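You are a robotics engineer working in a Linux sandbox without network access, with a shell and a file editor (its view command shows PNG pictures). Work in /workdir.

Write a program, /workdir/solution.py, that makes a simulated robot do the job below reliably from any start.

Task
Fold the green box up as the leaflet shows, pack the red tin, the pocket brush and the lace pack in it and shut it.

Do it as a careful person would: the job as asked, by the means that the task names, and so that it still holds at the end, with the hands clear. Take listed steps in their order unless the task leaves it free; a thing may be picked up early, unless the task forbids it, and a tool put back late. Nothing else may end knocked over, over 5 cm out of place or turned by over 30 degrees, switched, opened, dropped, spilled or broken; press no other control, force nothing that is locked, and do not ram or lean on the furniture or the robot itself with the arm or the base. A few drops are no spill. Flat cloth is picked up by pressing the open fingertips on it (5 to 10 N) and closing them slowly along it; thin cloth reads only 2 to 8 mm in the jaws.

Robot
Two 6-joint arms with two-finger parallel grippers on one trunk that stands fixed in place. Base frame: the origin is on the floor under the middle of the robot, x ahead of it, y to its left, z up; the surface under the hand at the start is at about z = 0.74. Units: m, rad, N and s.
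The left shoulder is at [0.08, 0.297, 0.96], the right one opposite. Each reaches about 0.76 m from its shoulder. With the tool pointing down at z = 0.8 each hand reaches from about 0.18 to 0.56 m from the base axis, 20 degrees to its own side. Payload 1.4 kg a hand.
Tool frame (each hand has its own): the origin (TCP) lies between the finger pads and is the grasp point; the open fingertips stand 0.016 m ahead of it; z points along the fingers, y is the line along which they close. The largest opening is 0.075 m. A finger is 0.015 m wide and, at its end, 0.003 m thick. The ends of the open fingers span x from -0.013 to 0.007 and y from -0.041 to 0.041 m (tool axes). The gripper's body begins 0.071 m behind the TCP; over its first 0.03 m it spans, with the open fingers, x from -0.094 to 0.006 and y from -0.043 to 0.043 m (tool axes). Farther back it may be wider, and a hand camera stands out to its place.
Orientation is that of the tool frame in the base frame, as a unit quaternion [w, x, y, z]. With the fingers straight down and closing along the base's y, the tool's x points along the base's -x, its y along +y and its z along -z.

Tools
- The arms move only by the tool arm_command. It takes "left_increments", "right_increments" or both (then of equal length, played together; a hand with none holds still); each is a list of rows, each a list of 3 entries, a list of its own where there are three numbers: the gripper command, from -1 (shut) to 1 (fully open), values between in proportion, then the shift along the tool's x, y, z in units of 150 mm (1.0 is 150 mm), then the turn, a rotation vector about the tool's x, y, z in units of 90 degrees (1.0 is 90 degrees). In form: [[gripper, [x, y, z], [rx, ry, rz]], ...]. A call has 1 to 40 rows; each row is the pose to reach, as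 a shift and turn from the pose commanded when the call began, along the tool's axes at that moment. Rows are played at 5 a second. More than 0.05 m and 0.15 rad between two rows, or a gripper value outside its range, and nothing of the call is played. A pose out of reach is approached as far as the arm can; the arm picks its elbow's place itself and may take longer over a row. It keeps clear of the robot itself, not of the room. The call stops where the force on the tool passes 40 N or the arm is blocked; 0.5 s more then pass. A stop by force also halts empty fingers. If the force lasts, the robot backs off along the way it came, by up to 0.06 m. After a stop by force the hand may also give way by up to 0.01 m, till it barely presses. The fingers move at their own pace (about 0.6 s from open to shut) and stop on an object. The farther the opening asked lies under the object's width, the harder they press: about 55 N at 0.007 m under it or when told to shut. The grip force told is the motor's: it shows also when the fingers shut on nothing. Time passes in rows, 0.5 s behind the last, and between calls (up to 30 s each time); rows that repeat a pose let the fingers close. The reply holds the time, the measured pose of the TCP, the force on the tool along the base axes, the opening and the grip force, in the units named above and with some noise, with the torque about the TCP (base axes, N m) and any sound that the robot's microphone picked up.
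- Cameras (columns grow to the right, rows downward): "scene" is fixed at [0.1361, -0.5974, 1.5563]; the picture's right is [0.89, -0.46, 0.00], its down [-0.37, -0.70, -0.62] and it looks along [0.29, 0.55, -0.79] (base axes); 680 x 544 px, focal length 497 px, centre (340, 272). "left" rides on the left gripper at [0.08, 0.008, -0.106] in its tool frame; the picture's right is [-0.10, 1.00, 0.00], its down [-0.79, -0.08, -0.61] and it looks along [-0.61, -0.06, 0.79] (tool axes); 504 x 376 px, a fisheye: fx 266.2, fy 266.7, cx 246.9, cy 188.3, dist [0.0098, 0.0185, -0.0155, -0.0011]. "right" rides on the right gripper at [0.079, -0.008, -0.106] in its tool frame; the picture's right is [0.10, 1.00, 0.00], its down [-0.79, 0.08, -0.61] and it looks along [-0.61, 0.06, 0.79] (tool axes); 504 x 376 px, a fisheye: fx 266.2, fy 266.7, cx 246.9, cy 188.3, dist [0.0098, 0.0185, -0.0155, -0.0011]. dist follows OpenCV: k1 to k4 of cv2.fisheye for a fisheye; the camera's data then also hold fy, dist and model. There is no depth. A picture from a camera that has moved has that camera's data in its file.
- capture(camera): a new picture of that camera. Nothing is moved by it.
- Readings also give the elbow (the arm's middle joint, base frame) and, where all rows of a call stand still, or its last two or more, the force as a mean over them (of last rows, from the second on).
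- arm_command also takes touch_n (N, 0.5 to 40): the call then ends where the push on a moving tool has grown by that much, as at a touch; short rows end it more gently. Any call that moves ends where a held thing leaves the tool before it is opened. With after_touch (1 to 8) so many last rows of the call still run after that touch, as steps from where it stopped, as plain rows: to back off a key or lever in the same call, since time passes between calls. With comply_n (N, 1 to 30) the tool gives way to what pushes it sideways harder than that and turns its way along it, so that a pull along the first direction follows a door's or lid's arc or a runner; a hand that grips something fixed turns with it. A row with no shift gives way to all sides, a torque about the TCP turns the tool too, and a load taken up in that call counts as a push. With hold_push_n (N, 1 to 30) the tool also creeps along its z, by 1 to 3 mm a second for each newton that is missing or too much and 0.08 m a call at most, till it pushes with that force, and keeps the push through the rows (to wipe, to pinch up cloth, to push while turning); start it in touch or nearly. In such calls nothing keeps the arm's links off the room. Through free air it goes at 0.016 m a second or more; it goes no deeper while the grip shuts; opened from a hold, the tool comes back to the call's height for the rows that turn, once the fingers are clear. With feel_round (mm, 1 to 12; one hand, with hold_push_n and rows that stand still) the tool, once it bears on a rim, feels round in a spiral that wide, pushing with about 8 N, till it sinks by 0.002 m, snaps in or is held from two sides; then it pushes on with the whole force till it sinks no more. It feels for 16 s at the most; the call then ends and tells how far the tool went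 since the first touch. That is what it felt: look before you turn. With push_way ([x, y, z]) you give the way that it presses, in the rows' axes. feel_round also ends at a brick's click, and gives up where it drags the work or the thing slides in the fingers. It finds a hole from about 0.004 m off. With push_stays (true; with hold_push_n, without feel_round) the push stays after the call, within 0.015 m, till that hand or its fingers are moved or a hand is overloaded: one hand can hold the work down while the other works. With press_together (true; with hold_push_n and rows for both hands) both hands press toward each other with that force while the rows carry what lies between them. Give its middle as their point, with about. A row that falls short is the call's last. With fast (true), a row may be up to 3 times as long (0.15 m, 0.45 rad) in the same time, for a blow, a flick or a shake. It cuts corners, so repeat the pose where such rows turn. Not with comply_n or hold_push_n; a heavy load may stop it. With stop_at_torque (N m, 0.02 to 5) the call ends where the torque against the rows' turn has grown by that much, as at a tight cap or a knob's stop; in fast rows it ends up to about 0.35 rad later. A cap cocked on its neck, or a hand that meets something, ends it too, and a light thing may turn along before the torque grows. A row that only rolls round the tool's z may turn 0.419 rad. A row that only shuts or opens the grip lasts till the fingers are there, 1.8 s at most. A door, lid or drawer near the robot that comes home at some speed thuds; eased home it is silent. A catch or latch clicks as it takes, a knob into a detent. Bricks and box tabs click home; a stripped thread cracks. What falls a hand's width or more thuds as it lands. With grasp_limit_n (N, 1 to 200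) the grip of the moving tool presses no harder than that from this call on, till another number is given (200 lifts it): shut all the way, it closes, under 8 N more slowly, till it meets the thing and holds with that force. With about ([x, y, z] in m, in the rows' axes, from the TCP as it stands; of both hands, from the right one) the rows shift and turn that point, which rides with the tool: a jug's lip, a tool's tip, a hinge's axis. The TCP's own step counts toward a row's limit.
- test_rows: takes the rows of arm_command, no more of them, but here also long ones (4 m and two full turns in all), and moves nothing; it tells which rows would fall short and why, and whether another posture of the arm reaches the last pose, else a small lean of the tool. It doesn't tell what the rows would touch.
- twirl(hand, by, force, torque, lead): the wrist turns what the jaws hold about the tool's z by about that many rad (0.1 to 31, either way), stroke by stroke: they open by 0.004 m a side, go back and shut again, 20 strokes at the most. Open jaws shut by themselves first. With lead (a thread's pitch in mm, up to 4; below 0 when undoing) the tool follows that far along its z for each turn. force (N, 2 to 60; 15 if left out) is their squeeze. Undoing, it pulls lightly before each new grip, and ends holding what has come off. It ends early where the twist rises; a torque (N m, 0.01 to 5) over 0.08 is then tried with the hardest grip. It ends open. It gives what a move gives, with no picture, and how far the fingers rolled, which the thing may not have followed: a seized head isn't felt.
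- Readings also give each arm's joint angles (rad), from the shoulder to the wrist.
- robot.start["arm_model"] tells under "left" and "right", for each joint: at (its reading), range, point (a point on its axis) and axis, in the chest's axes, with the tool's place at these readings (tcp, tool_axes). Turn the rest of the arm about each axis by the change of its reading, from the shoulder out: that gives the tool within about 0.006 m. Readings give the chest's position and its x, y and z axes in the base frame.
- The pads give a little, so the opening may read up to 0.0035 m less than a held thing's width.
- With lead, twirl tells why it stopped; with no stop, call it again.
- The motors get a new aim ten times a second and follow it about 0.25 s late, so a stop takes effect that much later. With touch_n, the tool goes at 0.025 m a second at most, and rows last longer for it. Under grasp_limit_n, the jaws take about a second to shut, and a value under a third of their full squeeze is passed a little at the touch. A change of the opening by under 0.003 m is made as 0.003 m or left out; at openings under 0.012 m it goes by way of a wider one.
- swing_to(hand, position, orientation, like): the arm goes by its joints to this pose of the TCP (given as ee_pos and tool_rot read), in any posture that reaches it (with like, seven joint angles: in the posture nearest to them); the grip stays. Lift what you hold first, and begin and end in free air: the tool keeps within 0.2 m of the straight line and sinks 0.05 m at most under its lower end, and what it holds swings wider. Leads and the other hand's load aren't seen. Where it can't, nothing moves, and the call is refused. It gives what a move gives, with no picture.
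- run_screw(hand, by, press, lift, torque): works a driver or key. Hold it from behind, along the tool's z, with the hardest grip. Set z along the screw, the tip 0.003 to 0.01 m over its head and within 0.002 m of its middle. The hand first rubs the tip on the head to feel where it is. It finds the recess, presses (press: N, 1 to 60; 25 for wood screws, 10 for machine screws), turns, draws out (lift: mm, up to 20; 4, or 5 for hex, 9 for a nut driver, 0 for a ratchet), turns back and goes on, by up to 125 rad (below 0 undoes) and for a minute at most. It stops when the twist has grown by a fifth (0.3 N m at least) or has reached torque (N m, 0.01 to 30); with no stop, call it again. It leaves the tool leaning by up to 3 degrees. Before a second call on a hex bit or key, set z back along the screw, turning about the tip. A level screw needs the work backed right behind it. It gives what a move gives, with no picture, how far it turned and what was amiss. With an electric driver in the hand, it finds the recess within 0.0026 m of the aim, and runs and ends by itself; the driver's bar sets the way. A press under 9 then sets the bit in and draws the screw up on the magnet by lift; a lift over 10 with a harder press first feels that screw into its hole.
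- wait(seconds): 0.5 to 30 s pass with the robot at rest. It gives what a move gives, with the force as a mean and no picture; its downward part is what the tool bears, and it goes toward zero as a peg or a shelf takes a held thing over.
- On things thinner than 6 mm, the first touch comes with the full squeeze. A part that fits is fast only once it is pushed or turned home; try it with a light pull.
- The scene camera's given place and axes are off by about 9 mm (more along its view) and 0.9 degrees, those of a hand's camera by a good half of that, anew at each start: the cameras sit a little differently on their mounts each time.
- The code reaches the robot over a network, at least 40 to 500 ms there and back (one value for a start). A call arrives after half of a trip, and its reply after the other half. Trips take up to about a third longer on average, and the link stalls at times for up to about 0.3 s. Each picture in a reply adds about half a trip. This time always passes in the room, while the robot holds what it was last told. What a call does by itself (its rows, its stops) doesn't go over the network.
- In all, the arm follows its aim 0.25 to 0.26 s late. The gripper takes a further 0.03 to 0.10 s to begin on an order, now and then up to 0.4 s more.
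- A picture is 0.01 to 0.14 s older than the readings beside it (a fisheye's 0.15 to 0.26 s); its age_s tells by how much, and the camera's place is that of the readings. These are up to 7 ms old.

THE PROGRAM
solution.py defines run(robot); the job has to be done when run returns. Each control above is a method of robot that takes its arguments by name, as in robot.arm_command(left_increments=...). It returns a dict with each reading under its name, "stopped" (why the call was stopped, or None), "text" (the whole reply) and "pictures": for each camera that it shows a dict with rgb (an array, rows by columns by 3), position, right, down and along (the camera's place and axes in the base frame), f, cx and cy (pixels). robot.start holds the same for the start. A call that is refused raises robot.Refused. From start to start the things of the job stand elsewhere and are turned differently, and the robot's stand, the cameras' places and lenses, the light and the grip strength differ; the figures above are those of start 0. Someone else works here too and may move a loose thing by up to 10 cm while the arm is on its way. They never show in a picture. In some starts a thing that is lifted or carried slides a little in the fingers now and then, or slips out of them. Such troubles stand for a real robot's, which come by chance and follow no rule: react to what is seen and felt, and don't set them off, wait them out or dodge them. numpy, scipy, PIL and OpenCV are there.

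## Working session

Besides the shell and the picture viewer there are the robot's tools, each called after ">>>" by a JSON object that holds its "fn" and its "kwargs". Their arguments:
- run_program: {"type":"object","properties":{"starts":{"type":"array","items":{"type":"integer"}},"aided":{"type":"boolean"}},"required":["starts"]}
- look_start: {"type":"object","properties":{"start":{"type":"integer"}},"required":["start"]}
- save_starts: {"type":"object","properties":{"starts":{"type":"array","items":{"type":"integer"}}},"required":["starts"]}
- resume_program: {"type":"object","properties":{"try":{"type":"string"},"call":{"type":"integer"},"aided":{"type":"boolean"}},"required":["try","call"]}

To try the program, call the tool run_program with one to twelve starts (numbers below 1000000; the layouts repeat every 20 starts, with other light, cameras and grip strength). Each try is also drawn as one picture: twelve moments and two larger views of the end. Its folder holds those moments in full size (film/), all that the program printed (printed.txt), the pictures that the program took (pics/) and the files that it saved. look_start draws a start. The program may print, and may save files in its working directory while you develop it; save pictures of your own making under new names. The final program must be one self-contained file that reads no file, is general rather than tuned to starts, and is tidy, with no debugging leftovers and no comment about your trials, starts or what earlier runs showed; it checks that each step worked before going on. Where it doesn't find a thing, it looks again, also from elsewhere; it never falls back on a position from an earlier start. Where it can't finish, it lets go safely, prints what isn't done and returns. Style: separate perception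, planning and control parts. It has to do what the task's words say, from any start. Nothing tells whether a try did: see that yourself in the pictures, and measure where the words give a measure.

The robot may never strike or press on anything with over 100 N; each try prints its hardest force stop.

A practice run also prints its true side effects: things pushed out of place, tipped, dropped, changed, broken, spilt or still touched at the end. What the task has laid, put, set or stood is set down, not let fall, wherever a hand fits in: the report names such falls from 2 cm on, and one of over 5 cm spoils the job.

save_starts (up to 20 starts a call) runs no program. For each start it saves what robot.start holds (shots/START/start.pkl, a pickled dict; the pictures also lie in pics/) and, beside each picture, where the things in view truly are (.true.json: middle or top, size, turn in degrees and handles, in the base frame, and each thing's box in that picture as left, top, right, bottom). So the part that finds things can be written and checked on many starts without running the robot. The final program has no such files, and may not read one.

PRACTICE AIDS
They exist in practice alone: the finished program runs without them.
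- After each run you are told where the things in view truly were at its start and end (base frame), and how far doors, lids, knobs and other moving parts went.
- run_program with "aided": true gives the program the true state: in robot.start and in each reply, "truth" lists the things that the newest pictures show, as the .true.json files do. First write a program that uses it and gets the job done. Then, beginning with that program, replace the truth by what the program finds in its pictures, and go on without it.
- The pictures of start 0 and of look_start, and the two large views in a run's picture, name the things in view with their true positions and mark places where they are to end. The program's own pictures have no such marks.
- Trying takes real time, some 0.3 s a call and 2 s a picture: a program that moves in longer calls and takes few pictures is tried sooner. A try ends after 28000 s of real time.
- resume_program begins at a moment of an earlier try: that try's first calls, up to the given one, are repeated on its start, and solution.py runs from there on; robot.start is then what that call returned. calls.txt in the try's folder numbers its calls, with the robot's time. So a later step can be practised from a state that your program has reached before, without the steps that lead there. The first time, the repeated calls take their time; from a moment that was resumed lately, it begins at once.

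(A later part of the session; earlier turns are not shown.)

```bash
cd /workdir && cat src/f_folds.py src/g_actions.py
```

```text
# =============================================================================
# Planning: the strokes that fold a crease
# =============================================================================

KEEP = 0.57  # the share of a held fold that the card keeps


def polar(radius, degrees):
    return radius * np.array([math.cos(math.radians(degrees)), math.sin(math.radians(degrees))])


def spaced(first, last, step):
    return np.linspace(first, last, max(1, math.ceil(abs(last - first) / step)) + 1)


class Stance:
    """How a hand stands at a crease: spun about its fingers, and tilted along the crease.

    Points are (x, z) in mm in the crease's frame; `lean` turns the hand the way the crease folds.
    """

    def __init__(self, crease, spin, tilt):
        self.crease = crease
        self.R = turn((1, 0, 0), tilt) @ axes_zy(-UP, (1, 0, 0)) @ turn(UP, spin)
        self.outer = round(self.R[0, 1])
        slope = self.R[2, 0] if abs(tilt) < 60 else 0
        self.corner = -3 if abs(slope) < 0.05 else 7 if slope < 0 else -13

    def way(self, point, lean, gap, finger=0, opening=None, force=(0, 0)):
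        """Puts the outer (1) or inner (-1) fingertip, or the middle between them (0), on a point."""
        at = (self.corner, self.outer * finger * gap / 2, 16)
        way = place(self.crease.R @ turn((0, -1, 0), lean) @ self.R, self.crease([point[0] * MM, 0, point[1] * MM]),
                    gap if opening is None else opening, at)
        return way.pushing(self.crease.R @ [force[0], 0, force[1]], at)


def pry(stance, length, angle, top):
    """Lifts a panel off the table: one fingertip presses it by the crease, the other grips its edge."""
    foot, gap = 5.0, length - 5.0

    def held(lean, opening, press):
        point = polar(foot + lean / 12, lean) + polar(1.5, lean + 90)
        return stance.way(point, lean - 3, gap, -1, opening, (0, -press))

    def spread(height, inner=0.0, outer=0.0):
        way = stance.way((foot - 2, height), -2.8, gap + 6, -1, force=(0, -inner))
        return way.pushing(-UP * outer, (stance.corner, stance.outer * (gap + 6) / 2, 16))

    eased = 0.55 * top + 8
    gripping = held(0, 0, 20).pushing(-UP * 3, (stance.corner, stance.outer * gap / 2, 16))
    return [Stroke([spread(30 + length * math.sin(math.radians(angle))), spread(10)], 10),
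            Stroke([spread(1.5), spread(1.5, 20, 3)], 5),
            Stroke([gripping] * 3, 10, hold=0.5, grasp_limit_n=15),
            Stroke([gripping] * 3 + [held(lean, 0, 21) for lean in spaced(0, top, 10)], 6, hold=2.0),
            Stroke([held(eased, 0, 18)], 10),
            Stroke([held(eased, gap + 12, 6), held(eased, gap + 12, 0).backed(25)], 10, grasp_limit_n=200)]


def swing(stance, radius, angle, top, press, hold):
    """Turns a clamped panel about its crease, holds it there, eases it back and lets go."""
    def held(at, gap=0, force=0):
        return stance.way(polar(radius, at), at - 90, gap).pushing(-UP * force)

    rest = max(KEEP * top + 3, min(angle, 80))
    return [Stroke([held(at, 0, press) for at in spaced(angle, top, 12)], 11, hold=hold),
            Stroke([held(at) for at in spaced(top, rest, 12)] + [held(rest, gap) for gap in (12, 20, 28)], 12)]


def raise_and_swing(stance, length, angle, top):
    """Shuts the jaws on a half-raised panel while lifting with its edge, then swings it on to `top`."""
    depth = min(length * math.sin(math.radians(angle)) - 3, 24)

    def closing(at, slack=0.0, force=0.0):
        gap = depth / math.tan(math.radians(at)) + 3 / math.sin(math.radians(at))
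        tip = polar(length, at) + [1.5 + slack, -depth]
        return stance.way(tip, 0, min(gap + 2 * slack, 75), 1, force=(0, -force))

    around = closing(angle, 6)
    gaps = spaced(depth / math.tan(math.radians(angle)), 0, 3.5)
    strokes = [Stroke([around.backed(depth + 15), around], 10),
               Stroke([closing(math.degrees(math.atan2(depth, gap)), 0, 3) for gap in gaps], 6),
               *swing(stance, length - depth, 90, top, 4, 7.0)]
    return strokes + [Stroke([strokes[-1].ways[-1].backed(depth + 15)], 15)]


def press_over(stance, length, angle, top):
    """Presses on the edge of a standing panel and walks it over and down."""
    def on_edge(at, force, above=0.0):
        tip = polar(length, at) + [0, 1.5 * abs(math.cos(math.radians(at))) + above]
        return stance.way(tip, 0, 0, force=(-0.25 * force if at < 115 else 0, -force))

    rest = KEEP * top
    return [Stroke([on_edge(angle, 0, 25), on_edge(angle, 0, 5)], 10),
            Stroke([on_edge(angle, 0), on_edge(angle + 2, 5)], 4),
            Stroke([on_edge(at, np.interp(at, (110, 150), (5, 8))) for at in spaced(angle, top, 12)[1:]], 6, hold=9.0,
                   firm=10, settle=1.2),
            Stroke([on_edge(at, 0) for at in spaced(top, rest + 15, 10)] + [on_edge(rest + 15, 0, 25)], 8)]


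def roll_ear(stance, angle, top):
    """Clamps an upright ear from above and rolls it about its crease."""
    around = stance.way(polar(36, angle), angle - 90, 30)
    strokes = [Stroke([around.backed(40), around], 10), *swing(stance, 36, angle, top, 5, 6.0)]
    return strokes + [Stroke([strokes[-1].ways[-1].backed(40)], 15)]


def carry(stance, angle, shift):
    """Clamps a standing wall and slides the whole box by a rigid shift."""
    around, held = (stance.way(polar(34, angle), angle - 90, gap) for gap in (30, 0))
    count = math.ceil(max(np.linalg.norm((shift @ held.pose).minus(held.pose) * [1, 1, 1, 0, 0, 0.3]) / 0.03, 1))
    ways = [Way((held.pose.towards(shift @ held.pose, share)).shifted(UP * MM), 0.0) for share in np.arange(count + 1) / count]
    free = Way(ways[-1].pose, around.opening)
    return [Stroke([around.backed(40), around], 10), Stroke([held] * 2), Stroke(ways, 12),
            Stroke([free, free, free.backed(40)], 12)]


def roll_over(stance, pried):
    """Raises the front wall and rolls the inner wall over it.

    The inner fingertip pushes near the rim, so that the rim's crease gives first, then slides down to the tabs.
    The outer finger takes over the front wall, and the jaws squeeze the tabs over the base to their slots.
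    """
    front, rim, inner = (PANELS[name].length for name in ("front", "rim", "inner"))
    #          front wall, rim, inner wall, fingertip from the edge, lean, outer finger's slack
    stages = np.array([[0, 0, pried, 18, -30, 0], [35, 4, pried + 5, 21, -30, 10], [65, 6, pried + 8, 25, -25, 20],
                       [88, 8, pried + 12, 30, -18, 20], [90, 25, 38, 32, -12, 16], [90, 55, 40, 32, -8, 12],
                       [90, 80, 42, 31, -4, 5], [90, 90, 45, 22, 0, 0], [90, 90, 50, 12, 2, 0], [90, 90, 62, 11, 3, 0],
                       [90, 88, 74, 11, 3, 0]])

    def way(up, over, down, inset, lean, slack):
        edge = polar(front, up) + polar(rim, up + over) + polar(inner, up + over + down)
        slope, across = max(up + over + down, 105 + lean), polar(1, lean)
        tip = edge - polar(inset, slope) + polar(3, slope - 90) + polar(2.1, lean - 45)
        gap = (polar(front, up) + polar(1.5, up - 90) - tip) @ across + slack
        return stance.way(tip, lean, float(np.clip(min(gap, (tip[1] - 8) / max(-across[1], 0.01)), 0, 75)), -1)

    def run(first, last):
        return [way(*np.array([np.interp(at, range(len(stages)), column) for column in stages.T]))
                for at in spaced(first, last, 0.34)]

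    def pinch(gap):
        return stance.way((-0.5, 15), 3, gap, 1, gap if gap > 10 else 0)

    def lever(lean, couple, press):
        held = stance.way(np.array([-3.5, front]) + polar(43, lean - 90), lean, 9.8, 1, 0, (0, -press))
        held.wrench[3:] += stance.crease.R @ [0, -couple, 0]
        return held

    begin, free = way(*stages[0]), stance.way((-3.4, 19), 0, 30)
    before = Way(begin.pose.shifted(stance.crease.R[:, 0] * 10 * MM), 0.0)
    return [Stroke([before.raised(35), before], 10), Stroke(run(0, 3), 8, firm=8), Stroke(run(3, 10), 5, firm=12),
            Stroke([pinch(gap) for gap in (19, 15, 9.8, 9.8, 9.8, 9.8)], 5),
            Stroke([lever(*step) for step in ((3, 1, 14), (5, 1.8, 16), (8, 2.4, 18), (12, 2.6, 18), (14, 2.8, 18))], 5),
            Stroke([lever(3, 0, 0)] + [free] * 3 + [free.backed(70)], 12)]


def lid_point(back, lid, along, off):
    """A point so many mm along the lid and off its outside, in the frame of the back wall's crease."""
    return polar(PANELS["back"].length, back) + polar(along, back + lid) + polar(off, back + lid - 90)


def flap_point(back, lid, flap, along, off):
    slope = back + lid + flap
    return lid_point(back, lid, PANELS["lid"].length, 0) + polar(along, slope) + polar(off, slope - 90)


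def lift_lid(box, along, spin, tilt, top):
    """Starts the back wall's crease: the clamped flap lifts the lid off the table, pulling it straight."""
    back, lid, flap = (box.angles[name] for name in ("back", "lid", "flap"))

    def held(at, gap=0, pull=0):
        folds = {"back": at, "lid": lid + pull * 3}
        stance = Stance(box.folded(folds).crease("flap", along), spin, tilt)
        return stance.way(polar(26, flap), flap - 90, gap, force=(pull, 0)).folding(folds)

    rest = KEEP * top - 9
    return [Stroke([held(back, 28).backed(40), held(back, 28)], 10), Stroke([held(back)] * 2),
            Stroke([held(at, 0, min(at - back, 16) / 8) for at in spaced(back, top, 8)], 12, hold=5.0),
            Stroke([held(at) for at in spaced(top, rest, 8)] + [held(rest, 32)] * 2 + [held(rest, 32).backed(45)], 14)]


def on_lid(stance, folds, lean, gap, off=0.0, force=0.0):
    """Puts the rear fingertip on the outside of the lid, or its flank under the lid's edge while that is low."""
    edge, slope = lid_point(folds["back"], folds["lid"], PANELS["lid"].length, 0), folds["back"] + folds["lid"]
    slope = max(slope, 106 + lean)
    blunt = 3 * max(1 - gap / 6, 0) * max(math.sin(math.radians(lean - slope + 270)), 0)
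    tip = edge - polar(min(48, edge[1] - 18), slope) + polar(3 + blunt + off, slope - 90) + polar(2.1, lean - 135)
    return stance.way(tip, lean, gap, 1, force=polar(force, slope + 105)).folding(folds)


def raise_back(stance, back, lid, top):
    """Stands the back wall up by pushing on the lid, holds it there and lets it spring back."""
    def way(wall, bend=0.0, off=0.0, force=0.0):
        return on_lid(stance, {"back": wall, "lid": lid + bend}, -50, 0, off, force)

    rest = KEEP * top - 7
    return [Stroke([way(back, 0, 14).backed(50), way(back, 0, 14)], 10),
            Stroke([way(wall, min(wall - back, 12), 0, 2) for wall in spaced(back, top, 9)], 9, hold=7.0, firm=5),
            Stroke([way(wall) for wall in spaced(top, rest, 10)] + [way(rest, 0, 18), way(rest, 0, 18).backed(60)], 14)]


def shut(stance, back, lid, flap):
    """Pushes the lid over with the rear fingertip; the front one folds the flap in behind the rim."""
    def way(wall, cover, lean, gap, off=0.0, force=0.0, tuck=flap):
        return on_lid(stance, {"back": wall, "lid": cover, "flap": tuck}, lean, gap, off, force)

    def tucking(cover, tuck, force):
        reach = lid_point(90, cover, 105, 3) - flap_point(90, cover, tuck, 33, 3)
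        lean, gap = math.degrees(math.atan2(reach[1], reach[0])), np.linalg.norm(reach) - 3
        push = polar(force, cover + 255)
        return way(90, cover, lean, gap, 0, 1, tuck).pushing(stance.crease.R @ [push[0], 0, push[1]],
                                                             (stance.corner, -stance.outer * gap / 2, 16))

    bent = min(lid + (90 - back) / 3, 50)
    before, flush = way(back, lid, -50, 0, 15), way(90, 90, 0, 51, tuck=90)
    rising = [way(wall, np.interp(wall, (back, 90), (lid, bent)), -50, 0, 0, 1.5) for wall in spaced(back, 90, 8)]
    over = [way(90, cover, -48, 0, 0, 2) for cover in spaced(bent, 55, 8)[1:]]
    return [Stroke([before.backed(50), before], 10), Stroke(rising + over, 8, firm=5),
            Stroke([way(90, 55, -42, 72, 0, 2), way(90, 58, -22, 72, 0, 2), tucking(60, flap, 0)], 6, firm=5),
            Stroke([tucking(61, tuck, 5) for tuck in spaced(flap, 114, 11)[1:]], 5, firm=7, settle=1.5),
            Stroke([tucking(cover, 114, 5) for cover in spaced(61, 76, 4)[1:]], 5, firm=7),
            Stroke([way(90, 79, 14, 54, 0, 2, 95), way(90, 84, 0, 54, 0, 3, 92)], 5),
            Stroke([flush.pushing(-UP * force) for force in (4, 12)], 5, hold=1.5),
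            Stroke([flush, flush.raised(60)], 10)]


def pin(R, point, opening, force, drag=(0, 0, 0)):
    """Presses the fingertips on a point of the card, and takes them off again."""
    down = place(R, point, opening)
    approach = [down.raised(12).backed(55), down.raised(8)]
    return [Stroke(approach, 15), Stroke([down, down.pushing(-UP * force), down.pushing(drag - UP * force)], 6),
            Stroke([down] + approach[::-1], 15)]


# =============================================================================
# Planning: the options for each step
# =============================================================================

SIDES = [("side", 1), ("side", -1)]
WINGS = [("wing", 1), ("wing", -1)]
FRONT_EARS = [("front ear", 1), ("front ear", -1)]
BACK_EARS = [("back ear", 1), ("back ear", -1)]
FRONT = ["front", "rim", "inner"] + FRONT_EARS
LID = ["back", "lid", "flap"] + WINGS


def both(*values):
    return [sign * value for value in values for sign in ((1, -1) if value else (1,))]


def stances(box, name, spins, tilts, alongs):
    creases = {along: box.crease(name, along) for along in alongs}
    return [(abs(tilt) / 150 + abs(along) / 400, Stance(creases[along], spin, tilt))
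            for spin, tilt, along in itertools.product(spins, tilts, alongs)]


def presses(box, spots, leans, tilts, spins, force, drag=0.0):
    """Options for pressing on a spot of the box, the hand leaning over to its front; earlier values are preferred."""
    def make(spot, lean, tilt, spin):
        R = box.pose.R @ turn((1, 0, 0), lean) @ turn((0, 1, 0), tilt) @ axes_zy(-UP, (1, 0, 0)) @ turn(UP, spin)
        return pin(R, box.at(*spot), 0, force, box.way(0, 1, 0) * drag)

    return [Option(k / 40 + j / 20 + abs(tilt) / 200, make, spot, lean, tilt, spin)
            for (k, spot), (j, lean), tilt, spin in itertools.product(enumerate(spots), enumerate(leans), tilts, spins)]


def fold_action(box, name, top):
    """The next stage in creasing a panel that lies on the table, until it has been held at `top`."""
    length, angle = PANELS[name].length, box.angles[name]
    if angle < 14:
        return Action("pry", [Option(penalty + (50 - lean) / 60, pry, stance, length, angle, lean)
                              for penalty, stance in stances(box, name, (0, 180), both(0, 15), both(0, 20))
                              for lean in (50, 42, 35)], family(name))
    if angle < 62 or top < 135:
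        return Action("swing", [Option(penalty + (top - reach) / 60, raise_and_swing, stance, length, angle, reach)
                                for penalty, stance in stances(box, name, (0, 180), both(0, 20, 35), both(0, 25))
                                for reach in ({top} if top < 135 else (140, 130, 120, 112))], family(name))
    return Action("press", [Option(penalty, press_over, stance, length, angle, top)
                            for penalty, stance in stances(box, name, (90, -90), both(0, 20), both(0, 20))], family(name))


def ear_action(box, name):
    angle, up = box.angles[name], np.sign(box.crease(name).R[2, 1])
    pins = Pins(presses(box, [(0, -180, 3), (60, -185, 3), (-60, -185, 3)], (25, 45), both(0, 25), (0, 90, 180, 270), 7)
                + presses(box, [(0, 180, 3), (0, 250, 3)], (-25, -45), both(0, 25), (0, 90, 180, 270), 7), ["inner", "lid"])
    return Action("ear", [Option(abs(tilt) / 150 + (145 - top) / 30, roll_ear,
                                 Stance(box.crease(name, up * 8), spin, tilt - up * 90), angle, top, pins=pins)
                          for spin, tilt, top in itertools.product((0, 180), both(0, 10, 20), (145, 138))],
                  [name, PANELS[name].parent])


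def roll_action(box):
    pins = Pins(presses(box, [(0, 30, 3)], (-25, -15, -35), both(0, 20), (90, 270), 11), ["base"], during=slice(2, 4))
    return Action("roll", [Option(penalty, roll_over, stance, box.angles["inner"], pins=pins)
                           for penalty, stance in stances(box, "front", (0, 180), both(0, 12, 25, 35), (0,))], FRONT)


def seat_action(box):
    spots = [(x, -76, 65) for x in both(0, 30)]
    return Action("seat", presses(box, spots, (-10, -20, 0), both(0, 20, 35), (0, 90, 180, 270), 21), FRONT)


def base_pins(box, folds):
    return Pins(presses(box, [(0, y, 3) for y in (5, -10, 20)], (25, 32, 18), both(0, 15), (0, 90, 180, 270), 12),
                ["base"], folds)


def lift_action(box):
    pins = base_pins(box, {"back": 55})
    return Action("lift", [Option((50 - top) / 40 + abs(tilt) / 150 + abs(along) / 400, lift_lid, box, along, spin, tilt, top,
                                  pins=pins)
                           for top, spin, tilt, along in itertools.product((50, 42), (0, 180), both(0, 15, 30), both(0, 25))],
                  LID)


def raise_action(box):
    back, lid = box.angles["back"], box.angles["lid"]
    pins = {top: base_pins(box, {"back": top, "lid": lid + 12}) for top in (89, 82, 75)}
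    return Action("raise", [Option(penalty + (89 - top) / 40, raise_back, stance, back, lid, top, pins=pins[top])
                            for penalty, stance in stances(box, "back", (0, 180), both(0, 15, 30), (0,))
                            for top in pins], LID)


def shut_action(box):
    pins = {side: Pins(presses(box, [(side * x, -78, 62) for x in (35, 48)], (70, 64, 76), both(0, 20), (90, 270), 16, 4),
                       FRONT, {"back": 90, "lid": 55}, slice(2, 5)) for side in (1, -1)}
    return Action("shut", [Option(abs(tilt) / 150 + abs(along) / 200, shut, Stance(box.crease("back", along), spin, tilt),
                                  *(box.angles[name] for name in LID[:3]), pins=pins[np.sign(along)])
                           for spin, tilt, along in itertools.product((0, 180), both(0, 10, 20, 28), both(25, 40))],
                  LID + FRONT)


def drag_action(box, goal):
    shift = goal @ box.pose.inverse()
    return Action("drag", [Option(penalty, carry, stance, box.angles[name], shift) for name in SIDES if box.angles[name] > 60
                           for penalty, stance in stances(box, name, (0, 180), both(0, 20, 35), both(0, 25))], SIDES)
```

```bash
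cd /workdir && cat src/h_control.py dev/harness.py dev/x1.py dev/maps.py dev/all.py dev/mk.sh
```

```text
# =============================================================================
# Control
# =============================================================================

class Arms:
    """Both arms, moved by true tool poses in the base frame."""

    def __init__(self, robot):
        self.robot, self.reply = robot, robot.start
        self.calibration = {hand: Calibration(hand) for hand in HANDS}
        self.commanded = {hand: self.read(hand) for hand in HANDS}
        self.way = {hand: Way(self.pose(hand), self.gap(hand)) for hand in HANDS}
        self.effort = {hand: np.zeros(3) for hand in HANDS}
        self.adrift, self.clicks = set(), 0

    def read(self, hand):
        return Pose.from_quaternion(self.reply[hand + "_ee_pos"], self.reply[hand + "_tool_rot"])

    def pose(self, hand):
        return self.calibration[hand].true(self.read(hand))

    def gap(self, hand):
        return self.reply[hand + "_finger_gap"]

    def force(self, hand):
        return np.array(self.reply.get(hand + "_mean force", self.reply[hand + "_contact_force"]))

    def recalibrate(self, calibration):
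        self.calibration = calibration
        for hand in HANDS:
            self.way[hand] = Way(calibration[hand].true(self.commanded[hand]), self.way[hand].opening)

    def command(self, hand, way, rounds=3):
        """The motor pose that holds a waypoint: the soft joints are wound up to give its wrench."""
        read = self.calibration[hand].read(way.pose, rounds)
        if not way.wrench.any():
            return read
        posture = Posture(hand, read)
        return posture.turned(read, posture.torques(way.wrench, read.p) / JOINT_STIFFNESS)

    def rows(self, hand, path):
        start = self.commanded[hand]
        return [[min(1.0, max(-1.0, 2 * way.opening / MAX_GAP - 1)), (start.R.T @ (pose.p - start.p) / 0.15).tolist(),
                 (rotation_vector(start.R.T @ pose.R) / (math.pi / 2)).tolist()] for pose, way in path]

    def interpolate(self, hand, ways, speed):
        path = [(self.commanded[hand], self.way[hand])]
        for way in ways:
            begin = path[-1][1]
            changes = np.array([way.pose.minus(begin.pose), self.command(hand, way).minus(path[-1][0])])
            count = max(1, math.ceil(np.linalg.norm(changes[:, :3], axis=1).max() / (speed * MM) - 1e-6),
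                        math.ceil(np.linalg.norm(changes[:, 3:], axis=1).max() / min(0.135, speed / 100)))
            for share in np.arange(1, count + 1) / count:
                between = Way(begin.pose.towards(way.pose, share), begin.opening + (way.opening - begin.opening) * share,
                              begin.wrench + (way.wrench - begin.wrench) * share)
                path.append((self.command(hand, between), between))
        return path[1:]

    def move(self, ways, speed=42, **options):
        """Moves the hands through their waypoints together. Returns why it stopped, if it did."""
        paths = {hand: self.interpolate(hand, own, speed) for hand, own in ways.items()}
        count = max(map(len, paths.values()))
        paths = {hand: path + path[-1:] * (count - len(path)) for hand, path in paths.items()}
        for first in range(0, count, 40):
            part = {hand: path[first:first + 40] for hand, path in paths.items()}
            self.reply = self.robot.arm_command(
                **{hand + "_increments": self.rows(hand, path) for hand, path in part.items()}, **options)
            stopped, text, idle = self.reply["stopped"], self.reply["text"], dict(self.way)
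            self.clicks += "".join(re.findall(r"heard:.*", text)).count("click")
            short = re.search(r"hand out of reach.*?row (\d+).*", text)
            for hand, path in part.items():
                self.commanded[hand], self.way[hand] = path[int(short[1]) - 1 if short else -1]
            if stopped or short:
                self.adrift.update(HANDS)
            for hand in HANDS if stopped else ():
                self.commanded[hand], self.way[hand] = self.read(hand), Way(self.pose(hand), self.way[hand].opening)
            slipped = re.search(r"stopped in row (\d+).*left the tool", text)
            if slipped and not short:
                left = {hand: [way for _, way in path[first + int(slipped[1]) - 1:]] for hand, path in paths.items()}
                return self.move({hand: [way] for hand, way in idle.items() if way.wrench.any()} | left, speed, **options)
            if stopped or short:
                return stopped or short[0]
        return None

    def follow(self, hand, ways, speed, limit, settle=0.0, **options):
        """Moves a hand from waypoint to waypoint, adding the force (up to `limit`) that keeps its tips on the path."""
        tip = np.array(TIP) * MM
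        for count, way in enumerate(ways + ways[-1:] * (6 if settle else 0)):
            stopped = self.move({hand: [way.pushing(self.effort[hand])]}, speed, **options)
            if stopped:
                return stopped
            goal = way.pose(tip)
            error = goal - self.pose(hand)(tip)
            spent = np.linalg.norm(self.effort[hand]) > 0.99 * limit
            if count >= len(ways) - 1 and (np.linalg.norm(error) < settle * MM or spent):
                break
            effort = self.effort[hand] + 0.8 * Posture(hand, self.read(hand)).stiffness(goal) @ error
            self.effort[hand] = effort * min(1.0, limit / np.linalg.norm(effort))
        return None

    def travel(self, hand, ways):
        """Moves a hand through free air, and makes sure of its commanded pose if that was in doubt."""
        stopped = self.move({hand: ways})
        pose = self.commanded[hand]
        if not stopped and (hand in self.adrift or np.linalg.norm(self.read(hand).p - pose.p) > 6 * MM):
            try:
                self.reply = self.robot.swing_to(hand=hand, position=pose.p.tolist(), orientation=pose.quaternion(),
                                                 like=list(self.reply[hand + "_joint angles"]))
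                self.adrift.discard(hand)
            except self.robot.Refused:
                pass
        return stopped

    def wait(self, seconds):
        self.reply = self.robot.wait(seconds=seconds)

    def play(self, hand, strokes):
        """Plays strokes until one is stopped. Returns why, if one was."""
        for stroke in strokes:
            if stroke.firm:
                stopped = self.follow(hand, stroke.ways, stroke.speed, stroke.firm, **stroke.options)
            else:
                stopped, self.effort[hand] = self.move({hand: stroke.ways}, stroke.speed, **stroke.options), np.zeros(3)
            if stopped:
                return stopped
            if stroke.hold:
                self.wait(stroke.hold)
        return None

    def look(self, name):
        view = View(self.robot.capture(camera=name)["pictures"][name], name)
        if name in HANDS:
            view.read, arm = self.read(name), self.calibration[name]
            view.pose = arm.true(view.read) @ arm.mount(view.read.inverse() @ view.given)
        for hand in HANDS:
            view.block(*arm_balls(hand, self.pose(hand), self.gap(hand)), own=hand == name)
        return view


import pickle, os, re, sys, time
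np.set_printoptions(precision=1,suppress=True,linewidth=200)
class Spy:
    """dev wrapper: prints unusual reply lines, collects truth"""
    def __init__(s,robot):
        s._r=robot; s.start=robot.start; s.Refused=robot.Refused; s.truth={}; s.n=0; s._note(robot.start)
    def _note(s,rep):
        for t in rep.get('truth') or []: s.truth[t['name']]=t
        s.fresh=[t['name'] for t in rep.get('truth') or []]
    def __getattr__(s,name):
        def f(**k):
            rep=getattr(s._r,name)(**k); s._note(rep); s.n+=1
            if name!='capture':
                for l in rep['text'].split('\n'):
                    if not re.match(r'(stops so far|left_|right_|chest|time_s|(left|right) joints allow)',l): print('  !',s.n,name,l[:230])
            return rep
        return f
def tru(robot,tag=''):
    b=robot.truth.get('green box')
    if b: print(tag,'TRUE',{''.join(w[0] for w in n[10:].split())+n[-1]:round(t['now']) for n,t in robot.truth.items() if 'now' in t and abs(t['now'])>.6 and n in robot.fresh},b['centre'],b['yaw'],b['tilt'])
def show(A,h,box,tag='',off=(0,0,16)):
    P=A.pose(h); C=A.way[h].pose; I=box.pose.inverse(); o=np.array(off)*MM
    print(f"{tag} t={A.reply['time_s']:.0f} {h[0]} tip={I(P(o))*1000} lag={I.R@(P(o)-C(o))*1000} rot={np.degrees(I.R@P.minus(C)[3:])} F={I.R@A.force(h)} gap={A.gap(h)*1000:.1f}")
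def save(A,robot,**k):
    """checkpoint; resume with call number printed"""
    A.reply=robot.wait(seconds=0.5)
    d=dict(cal={h:c.values for h,c in A.calibration.items()},cmd={h:(p.p,p.R) for h,p in A.commanded.items()},opening={h:w.opening for h,w in A.way.items()},way={h:(enc(w.pose),w.opening,w.wrench) for h,w in A.way.items()},extra=enc(k),n=robot.n,truth=robot.truth)
    os.makedirs('/workdir/ck',exist_ok=True); pickle.dump(d,open(ckname(A.reply),'wb')); print('CHECKPOINT call',robot.n,os.getcwd()[14:])
def ckname(r): return '/workdir/ck/%.1f_%s.pkl'%(r['time_s'],'_'.join('%.3f'%v for v in r['left_ee_pos']+r['right_ee_pos']))
def enc(o):
    if isinstance(o,Pose): return ('Pose',o.p,o.R)
    if isinstance(o,Box): return ('Box',enc(o.pose),o.angles)
    if isinstance(o,dict): return {k:enc(v) for k,v in o.items()}
    if isinstance(o,list): return [enc(v) for v in o]
    return o
def dec(o):
    if isinstance(o,tuple) and isinstance(o[0],str) and o[0]=='Pose': return Pose(o[1],o[2])
    if isinstance(o,tuple) and isinstance(o[0],str) and o[0]=='Box': return Box(dec(o[1]),o[2])
    if isinstance(o,dict): return {k:dec(v) for k,v in o.items()}
    if isinstance(o,list): return [dec(v) for v in o]
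    return o
def restore(A,robot):
    if robot.start['time_s']<1: return None
    f=ckname(robot.start)
    if not os.path.exists(f):
        import glob; key=lambda n:np.array([float(v) for v in n[12:-4].split('_')]); f=min(glob.glob('/workdir/ck/*'),key=lambda n:np.abs((key(n)-key(f))*[.001,1,1,1,1,1,1]).sum()); print('nearest ck',f)
    d=pickle.load(open(f,'rb')); robot.n=d['n']; robot.truth=d['truth']
    A.calibration={h:Calibration(h,v) for h,v in d['cal'].items()}; A.commanded={h:Pose(*v) for h,v in d['cmd'].items()}
    A.way={h:Way(dec(d['way'][h][0]),*d['way'][h][1:]) if 'way' in d else Way(A.calibration[h].true(A.commanded[h]),d['opening'][h]) for h in HANDS}
    return dec(d['extra'])
def overlay(view,box,name=None):
    im=np.ascontiguousarray(view.rgb[...,::-1]).copy(); im=cv2.resize(im,None,fx=1.5,fy=1.5)
    im[cv2.resize(view.blocked,None,fx=1.5,fy=1.5)>.5,0]+=40
    for n,f in box.frames().items():
        P=f(EDGES[n][0]); uv=view.project(P); d=np.linalg.norm(P-view.pose.p,axis=1); vis=box.depths(view.pose.p,(P-view.pose.p)/d[:,None])[0]>d-.005
        for u,v in zip(uv,vis):
            if v and abs(u).max()<2000: cv2.circle(im,(int((u[0]*1.5+.25)*16),int((u[1]*1.5+.25)*16)),16,(0,0,255),-1,shift=4)
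    if name: cv2.imwrite(name,im)
    return im
def tool(R,point,local): return Pose(np.asarray(point)-R@(np.array(local)*MM),R)
def quick_cal(A,robot):
    start=robot.start; sc=View(start['pictures']['scene'],'scene')
    blank,score=search_blank([sc]+[View(start['pictures'][h],h) for h in HANDS]); print('search',blank.pose.p,blank.pose.yaw(),score)
    views=[]; DOWN=axes_zx(-UP,[-1,0,0]); rng=np.random.default_rng(2)
    park={'left':Pose([0.25,0.40,0.98],DOWN),'right':Pose([0.22,-0.50,0.98],DOWN)}
    for h in('left','right'):
        o='left' if h=='right' else 'right'; A.move({o:[Way(park[o],.075)]})
        for roll,lean in((0,-15),(75,15),(80,-20),(10,20),(-75,10),(-80,-15)):
            best=None
            for k in range(300):
                p=blank.at(*rng.uniform([-120,-220,100],[120,150,190])); d=p-ARM_BASE[h]
                R=turn(UP,math.degrees(math.atan2(d[1],d[0])))@turn([1,0,0],lean)@turn([0,1,0],-rng.uniform(0,30))@DOWN@turn(UP,roll); P=Pose(p,R)
                if Posture(h,P).margin<.25 or p[0]>blank.pose.p[0]+.05 or p[0]<.27: continue
                look=R@[-.3,0,.95]; cost=np.linalg.norm(p+look*(p[2]-.74)/-look[2]-blank.at(0,0,0))
                if best is None or cost<best[0]: best=(cost,P)
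            if best is None: continue
            A.move({h:[Way(best[1],.075)]*2}); views.append(A.look(h))
    cal,blank,c=calibrate(views,blank); A.recalibrate(cal); print('cal',c,blank.pose.p*1000,blank.pose.yaw())
    A.move({'right':[Way(park['right'],.075)]}); sc=A.look('scene'); f=Fit([sc],blank,1e-5,reaches=(24,16,10,6,4,3)); print('scene',f.matched,f.expected)
    return dict(box=blank,scene=f.views[0].pose)
def refit(A,box,hands,hinges,sl=.01):
    f=Fit([A.look(h) for h in hands],box,sl,hinges); return f
def tang(robot,n): return robot.truth['green box '+n]['now']

NAMES={'front':'front wall','rim':'wall top','inner':'inner wall','back':'back wall','lid':'lid','flap':'lid flap'}
for _s,_n in((1,'right'),(-1,'left')): NAMES|={('side',_s):_n+' side',('front ear',_s):_n+' front ear',('back ear',_s):_n+' back ear',('wing',_s):_n+' lid wing'}
def tangles(robot):
    out={k:robot.truth['green box '+n]['now'] for k,n in NAMES.items() if 'green box '+n in robot.truth}
    for n,t in robot.truth.items():
        if 'flap' in n and 'now' in t: out['flap']=t['now']
    return out
def short(n): return n[:2] if isinstance(n,str) else ''.join(w[0] for w in n[0].split())+'+-'[n[1]<0]
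def astr(a): return ' '.join('%s%.0f'%(short(k),v) for k,v in a.items() if abs(v)>1.5)
def dump(views,box,robot,tag):
    k=len([f for f in os.listdir('.') if f.startswith('obs')])
    pickle.dump(dict(tag=tag,box=enc(box),true=tangles(robot),tbox=robot.truth.get('green box'),views=[{a:enc(b) if a!='blocked' else b>.5 for a,b in v.__dict__.items() if a in('name','rgb','given','pose','focal','centre','lens','doubt','read','blocked')} for v in views]),open('obs%03d.pkl'%k,'wb'))
class Dev:
    def __init__(s,robot):
        s.robot=Spy(robot); s.A=Arms(s.robot); s.S=restore(s.A,s.robot) or quick_cal(s.A,s.robot); s.P=Planner(s.A); s.P.set_box(s.S['box'])
    box=property(lambda s:s.P.box)
    def save(s): save(s.A,s.robot,**s.S|dict(box=s.box))
    def go(s,h,way):
        r=s.A.travel(h,s.P.transit(h,way)); return r
    def see(s,tag,hands=('right',),guess=None):
        vs=[s.A.look(h) for h in hands]; sc=s.A.look('scene'); sc.pose=s.S['scene']; sc.doubt=(.0005,.001)
        for v in vs: v.doubt=(.001,.004)
        vs.append(sc); ta=tangles(s.robot); pred=s.box.folded(guess or {})
        tb=s.robot.truth['green box']; T=Pose.planar(*tb['centre'][:2],.74,tb['yaw']); s.S.setdefault('off',np.r_[s.box.pose.p-T.p,0,0,0]*(tag=='0'))
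        f=Fit(vs,Box(T.nudged(s.S['off']) if 'green box' in s.robot.fresh else s.box.pose,pred.angles|ta),.01); d=s.box.pose.inverse()@f.box.pose
        dump(vs,pred,s.robot,tag); s.P.set_box(f.box)
        print(f"{tag} t={s.A.reply['time_s']:.0f} [{astr(f.box.angles)}] moved {d.p[:2]*1000} {d.yaw():.1f} fit {f.matched}/{f.expected}")
    def drag(s,goal,hands=HANDS):
        b=s.box; o=[(p,h,carry(st,b.angles[n],goal@b.pose.inverse())) for n in(('side',1),('side',-1)) if b.angles[n]>60 for p,st in stances(b,n,(0,180),(0,20,-20,35,-35),(0,25,-25)) for h in hands]
        h=s.do('drag',o,[('side',1),('side',-1)]); s.see('drag',(h,)); print('   drag error',s.box.pose.minus(goal)*[1e3,1e3,0,0,0,57])
    def do(s,tag,options,touched,partner=None,verbose=False):
        r,h,st=s.P.choose(options,touched,partner)
        if h is None: print(tag,'NO PLAN'); return None
        s.go(h,st[0].ways[0])
        if np.abs(s.A.read(h).minus(s.A.commanded[h])[:3]).max()>.004: print('LAG',s.A.read(h).minus(s.A.commanded[h])*1000)
        for k,x in enumerate(st):
            stop=s.A.play(h,[x])
            if verbose: peek(s,f'  {k}',h,(h,))
            if stop: break
        print(tag,h,'rating %.2f'%r,end='; '); return h
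def stances(box,name,spins,tilts,alongs):
    return [(abs(t)/150+abs(a)/400,Stance(box.crease(name,a),sp,t)) for sp in spins for t in tilts for a in alongs]
def fold_flat(D,name,top,goal,hands=HANDS,verbose=False):
    L=PANELS[name].length; fam=family(name)
    for k in range(6):
        a=D.box.angles[name]; box=D.box
        if a>=goal: return True
        if a<14:
            o=[(p+(50-t)/60,h,pry(st,L,a,t)) for p,st in stances(box,name,(0,180),(0,15,-15),(0,20,-20)) for h in hands for t in(50,42,35)]; tag='pry'
        elif a<62:
            o=[(p+(top-t)/60,h,raise_and_swing(st,L,a,t)) for p,st in stances(box,name,(0,180),(0,20,-20,35,-35),(0,25,-25)) for h in hands for t in {min(top,t) for t in(140,130,120,112)}]; tag='swing'
        else:
            o=[(p,h,press_over(st,L,a,top)) for p,st in stances(box,name,(90,-90),(0,20,-20),(0,20,-20)) for h in hands]; tag='press'
        h=D.do(tag,o,fam,verbose=verbose)
        if not h: return False
        D.see(tag,(h,))

def ear_options(box,name,top=145,hands=HANDS):
    a=box.angles[name]; up=np.sign(box.crease(name).R[2,1])
    return [(abs(t)/150+(top-tp)/60,h,roll_ear(Stance(box.crease(name,up*8),sp,-up*90+t),a,tp)) for sp in(0,180) for t in(0,10,-10,20,-20) for h in hands for tp in(top,top-8,110,90,70) if tp*.55>a+8]
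def steady_options(box,hand,spots,force=7):
    o=[]
    for k,(x,y) in enumerate(spots):
        p=box.at(x,y,3); out=unit((p-ARM_BASE[hand])*[1,1,0])
        for lean in(10,30,45):
            for side in(0,30,-30):
                z=turn(UP,side)@(out*math.sin(math.radians(lean)))-UP*math.cos(math.radians(lean))
                o.append((k/50+abs(lean-25)/200+abs(side)/300,hand,pin(axes_zx(z,-out),p,0,force)))
    return o
def beside(P,options,touched,hand,strokes):
    """best option that keeps clear of the other hand all through its strokes"""
    ways=[w for s in strokes for w in s.ways]; ways=ways[::max(1,len(ways)//6)]
    balls=[P.balls(hand,w) for w in ways]; P2=copy.copy(P); P2.balls=lambda h,w:tuple(map(np.concatenate,zip(*balls)))
    return P2.choose(options,touched,ways[0],least=.2)
def relocate(D,options,touched,least=.6,home=None):
    P=D.P; box=D.box; home=home or box.pose
    if P.choose(options,touched,least=least)[1]: return True
    C=sorted(((x,y,w) for x in np.arange(.33,.46,.02) for y in np.arange(-.26,-.1,.025) for w in range(150,215,10)),key=lambda c:np.hypot(c[0]-home.p[0],c[1]-home.p[1])+abs(wrap(c[2]-home.yaw()))*.003)
    for x,y,w in C:
        G=Pose.planar(x,y,.74,w); P.set_box(Box(G,box.angles))
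        if max(G([[-.088,-.205,0],[.088,-.205,0]])[:,1])>.05: continue
        ok=P.choose(options,touched,least=least+.2,shift=G@box.pose.inverse())[1]
        P.set_box(box)
        if ok: print('relocate',x,y,w); D.drag(G); return True
    P.set_box(box); return False
def ear(D,name,top,goal=76,hands=('right',),verbose=False):
    for k in range(4):
        if D.box.angles[name]>=goal: return True
        T=[name,PANELS[name].parent]
        relocate(D,ear_options(D.box,name,top,hands),T,.5)
        r,h,S=D.P.choose(ear_options(D.box,name,top,hands),T,least=.3)
        if not h: print('NO PLAN'); return False
        o=other(h); r2,h2,S2=beside(D.P,steady_options(D.box,o,[(0,-180),(60,-185),(-60,-185)]),['inner'],h,S)
        if h2: park(D,h); D.go(o,S2[0].ways[0]); D.A.play(o,S2)
        D.go(h,S[0].ways[0]); D.A.play(h,S); print('ear %.2f pin %.2f'%(r,r2),end=' ')
        if h2: D.A.move({o:[S2[1].ways[0],S2[0].ways[0]]},15); park(D,o)
        D.see('ear',(h,))
def pry_options(box,n,hands=HANDS): return [(p+(50-t)/60,h,pry(st,PANELS[n].length,0,t)) for p,st in stances(box,n,(0,180),(0,15,-15),(0,20,-20)) for h in hands for t in(50,42)]
def roll_options(box): return [(p,'left',roll_over(st,box.angles['inner'])) for p,st in stances(box,'front',(0,180),(0,12,-12,25,-25,35,-35),(0,))]
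def pin_options(box,y=30):
    return [(abs(l-25)/100+abs(t)/150+(g==0)*.2,'right',pin(box.pose.R@turn((1,0,0),-l)@turn((0,1,0),t)@axes_zy(-UP,(1,0,0))@turn(UP,sp),box.at(0,y,3),g,11)) for l in(15,25,35) for sp,g,ts in((0,50,(0,)),(180,50,(0,)),(90,0,(0,20,-20)),(270,0,(0,20,-20))) for t in ts]

def park(D,h): D.go(h,Way(Pose([.25,.36 if h=='left' else -.45,.98],axes_zx(-UP,[-1,0,0])),.075))
def peek(D,tag,h='left',cams=('right',)):
    for c in cams: D.A.look(c)
    A=D.A; I=D.box.pose.inverse(); o=np.array(TIP)*MM; P=A.pose(h)(o)
    print(f"{tag} tip={I(P)*1000} lag={I.R@(P-A.way[h].pose(o))*1000} F={I.R@A.force(h)} gap={A.gap(h)*1000:.1f} eff={I.R@A.effort[h]}",astr({k:v for k,v in tangles(D.robot).items() if 'green box '+NAMES[k] in D.robot.fresh or k=='flap'}))
def roll_front(D,verbose=False):
    A=D.A; T=['front','rim','inner',('front ear',1),('front ear',-1)]
    r,h,S=D.P.choose(roll_options(D.box),T); r2,h2,S2=D.P.choose(pin_options(D.box),['base'],S[3].ways[-1]); print('ratings',r,r2)
    D.go('right',S2[0].ways[0]); A.play('right',S2); D.go('left',S[0].ways[0])
    A.play('left',S[:4]); peek(D,'pinched',cams=('left',))
    A.move({'right':[S2[1].ways[0],S2[0].ways[0],S2[0].ways[0].backed(50)]},15)
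    for w in S[4].ways:
        A.move({'left':[w,w]},5)
        if A.clicks: break
    peek(D,'levered %d'%A.clicks,cams=('left',)); A.play('left',S[5:]); park(D,'right'); D.see('rolled',('left',))
    r,h,S=D.P.choose(seat_options(D.box,25,'left',(0,30,-30)),T,least=.3); D.go(h,S[0].ways[0]); A.play(h,S); A.wait(2); A.move({h:[S[1].ways[0],S[0].ways[0]]},15); D.see('seated',(h,)); park(D,h)
def seat_options(box,F=25,hand='right',xs=(40,55,70,-55,-70)):
    return [(l/100+abs(t)/150+abs(x)/400,hand,pin(box.pose.R@turn((1,0,0),-l)@turn((0,1,0),t)@axes_zy(-UP,(1,0,0))@turn(UP,sp),box.at(x,-76,65),0,F)) for l in(10,20,30,40) for sp in(0,180,90,270) for t in(0,20,-20,35,-35) for x in xs]
LID=['back','lid','flap',('wing',1),('wing',-1)]
def back_options(box):
    a=box.angles; return [(p,'right',raise_back(st,a['back'],a['lid'])) for p,st in stances(box,'back',(0,180),(0,15,-15,30,-30),(0,25,-25))]
def shut_options(box):
    a=box.angles; return [(p,'right',shut(st,a['back'],a['lid'],a['flap'])) for p,st in stances(box,'back',(0,180),(0,10,-10,20,-20),(0,25,-25))]
def rim_options(box,xs=(0,)):
    return [(abs(l-40)/100+abs(t)/200,'left',pin(box.pose.R@turn((1,0,0),l)@turn((0,1,0),t)@axes_zy(-UP,(1,0,0))@turn(UP,sp),box.at(x,-79,61),0,12,box.way(0,1,0)*4)) for l in(45,55) for sp in(90,270) for t in(0,10,20,35) for x in xs]

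def unpin(D,h,S2): D.A.move({h:[S2[1].ways[0],S2[0].ways[0]]},15)
def eye(D,h,point,dist=.2,az=0,el=40,roll=0):
    """hand camera looks at point from azimuth az (base frame, direction of view), elevation el"""
    look=turn(UP,az)@[math.cos(math.radians(el)),0,-math.sin(math.radians(el))]
    C=axes_zy(look,-UP)@turn(UP,180+roll); M=np.array([[0,1,0],[-.79,0,-.61],[-.61,0,.79]]).T; R=C@M.T
    u,_,vt=np.linalg.svd(R); R=u@vt
    return Way(Pose(point-look*dist-R@[.08,0,-.106],R),.075)
def lift_options(box): return [((50-top)/40+abs(t)/150+abs(al)/400,'right',lift_lid(box,al,sp,t,top)) for top in(50,42) for sp in(0,180) for t in(0,15,-15,30,-30) for al in(0,25,-25)]
RIM=['rim','inner','front',('front ear',1),('front ear',-1)]
def pinned(D,S,options,touched,folds):
    b=D.box; D.P.set_box(b.folded(folds)); r2,h2,S2=beside(D.P,options,touched,'right',S); D.P.set_box(b); print('pin %.2f'%r2,end=' ')
    D.go('left',S2[0].ways[0]); D.A.play('left',S2); D.go('right',S[0].ways[0]); return S2
def lift_back(D):
    A=D.A; r,h,S=D.P.choose(lift_options(D.box),LID); S2=pinned(D,S,base_options(D.box),['base'],{'back':55})
    A.play(h,S); unpin(D,'left',S2); D.see('lifted',(h,))
    r,h,S=D.P.choose(back_options(D.box),LID); S2=pinned(D,S,rim_options(D.box),RIM,{'back':90,'lid':20})
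    for k,x in enumerate(S): A.play(h,[x]); peek(D,'b%d'%k,h,('left',))
    unpin(D,'left',S2); park(D,'left'); D.see('back',(h,))
def base_options(box): return [(abs(l-25)/100+abs(t)/200+abs(y)/300,'left',pin(box.pose.R@turn((1,0,0),l)@turn((0,1,0),t)@axes_zy(-UP,(1,0,0))@turn(UP,sp),box.at(0,y,3),0,12)) for l in(15,25,35) for sp in(0,90,180) for t in(0,15,30) for y in(15,0,-15)]
def run(robot):
    D=Dev(robot); A=D.A; D.see('a',('left',))
    b=D.box; a=b.angles; r,h,S=D.P.choose([(0,'right',shut(Stance(b.crease('back',30),sp,20),a['back'],a['lid'],a['flap'])) for sp in(0,180)],LID+RIM); print(r)
    o=[(0,'left',pin(b.pose.R@turn((1,0,0),70)@turn((0,1,0),20)@axes_zy(-UP,(1,0,0))@turn(UP,90),b.at(38,-78,62),0,16,b.way(0,1,0)*2))]
    S2=o[0][2]; D.go('left',S2[0].ways[0]); A.play('left',S2); D.go('right',S[0].ways[0])
    for k,x in enumerate(S):
        A.play(h,[x])
        if k: peek(D,'s%d'%k,h,('left','right')); tb=D.robot.truth['green box']; print('    box',tb['centre'],tb['yaw'],tb['tilt'])
        if k==1: D.save()
        if k==4: D.save(); unpin(D,'left',S2); A.move({'left':[S2[0].ways[0].backed(40)]})
    park(D,'right'); A.wait(10); D.see('end')
import glob,pickle,time,sys
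for f in sorted(glob.glob('/workdir/src/[a-h]*.py')): exec(compile(open(f).read(),f,'exec'))
class R: start=pickle.load(open('/workdir/shots/9/start.pkl','rb'))
A=Arms(R()); P=Planner(A)
S1,S2=SIDES; W1,W2=WINGS
up={S1:88,S2:88}; ears=up|{n:84 for n in FRONT_EARS+BACK_EARS}; fr=ears|dict(front=90,rim=90,inner=90); lid=fr|{'flap':70,W1:92,W2:92}
OPS={'s+pry':({},lambda b:fold_action(b,S1,150)),'s+sw':({S1:22},lambda b:fold_action(b,S1,150)),'s+pr':({S1:75},lambda b:fold_action(b,S1,150)),
's-pry':({},lambda b:fold_action(b,S2,150)),'s-sw':({S2:22},lambda b:fold_action(b,S2,150)),'s-pr':({S2:75},lambda b:fold_action(b,S2,150)),
'fe+':(up,lambda b:ear_action(b,FRONT_EARS[0])),'fe-':(up,lambda b:ear_action(b,FRONT_EARS[1])),'be+':(up,lambda b:ear_action(b,BACK_EARS[0])),'be-':(up,lambda b:ear_action(b,BACK_EARS[1])),
'inpry':(ears,lambda b:fold_action(b,'inner',50)),'roll':(ears|dict(inner=18),roll_action),'seat':(fr,seat_action),
'flpry':(fr,lambda b:fold_action(b,'flap',125)),'flsw':(fr|dict(flap=22),lambda b:fold_action(b,'flap',125)),
'w+pry':(fr|dict(flap=70),lambda b:fold_action(b,W1,156)),'w+sw':(fr|{'flap':70,W1:22},lambda b:fold_action(b,W1,156)),'w+pr':(fr|{'flap':70,W1:75},lambda b:fold_action(b,W1,156)),
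'w-pry':(fr|dict(flap=70),lambda b:fold_action(b,W2,156)),'w-sw':(fr|{'flap':70,W2:22},lambda b:fold_action(b,W2,156)),'w-pr':(fr|{'flap':70,W2:75},lambda b:fold_action(b,W2,156)),
'lift':(lid,lift_action),'raise':(lid|dict(back=18),raise_action),'shut':(lid|dict(back=40),shut_action)}
XS=(.31,.34,.37,.40,.43,.46); YS=(-.06,-.11,-.16,-.21,-.26); WS=(150,165,180,195,210)
if __name__=='__main__':
  out={}
  for n in sys.argv[2:] or OPS:
    ang,mk=OPS[n]; P.set_box(Box(Pose.planar(.38,-.15,.74,180),ang)); act=mk(P.box); t=time.time(); M=np.zeros((len(WS),len(XS),len(YS)))
    for i,j,k in np.ndindex(M.shape):
        p=P.plan(act,.25,Pose.planar(XS[j],YS[k],.74,WS[i]),enough=.85); M[i,j,k]=max(p.rating-p.option.penalty/2,.1) if p else 0
    out[n]=M; print(n,'%.0fs'%(time.time()-t),flush=True); pickle.dump(M,open('/workdir/v/map_%s.pkl'%n,'wb'))
import glob
for f in sorted(glob.glob('/workdir/src/*.py'))+['/workdir/dev/harness.py']: exec(compile(open(f).read(),f,'exec'))
def offline(ck=None):
    f=max(glob.glob('/workdir/ck/*'),key=os.path.getmtime) if ck is None else glob.glob('/workdir/ck/%s*'%ck)[0]
    class R: start=pickle.load(open('/workdir/shots/9/start.pkl','rb'))
    A=Arms(R()); d=pickle.load(open(f,'rb')); A.calibration={h:Calibration(h,v) for h,v in d['cal'].items()}; P=Planner(A); P.set_box(dec(d['extra'])['box']); return A,P
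#!/bin/sh
cd /workdir; cat src/*.py dev/harness.py dev/$1.py > solution.py; python3 -m py_compile solution.py
```

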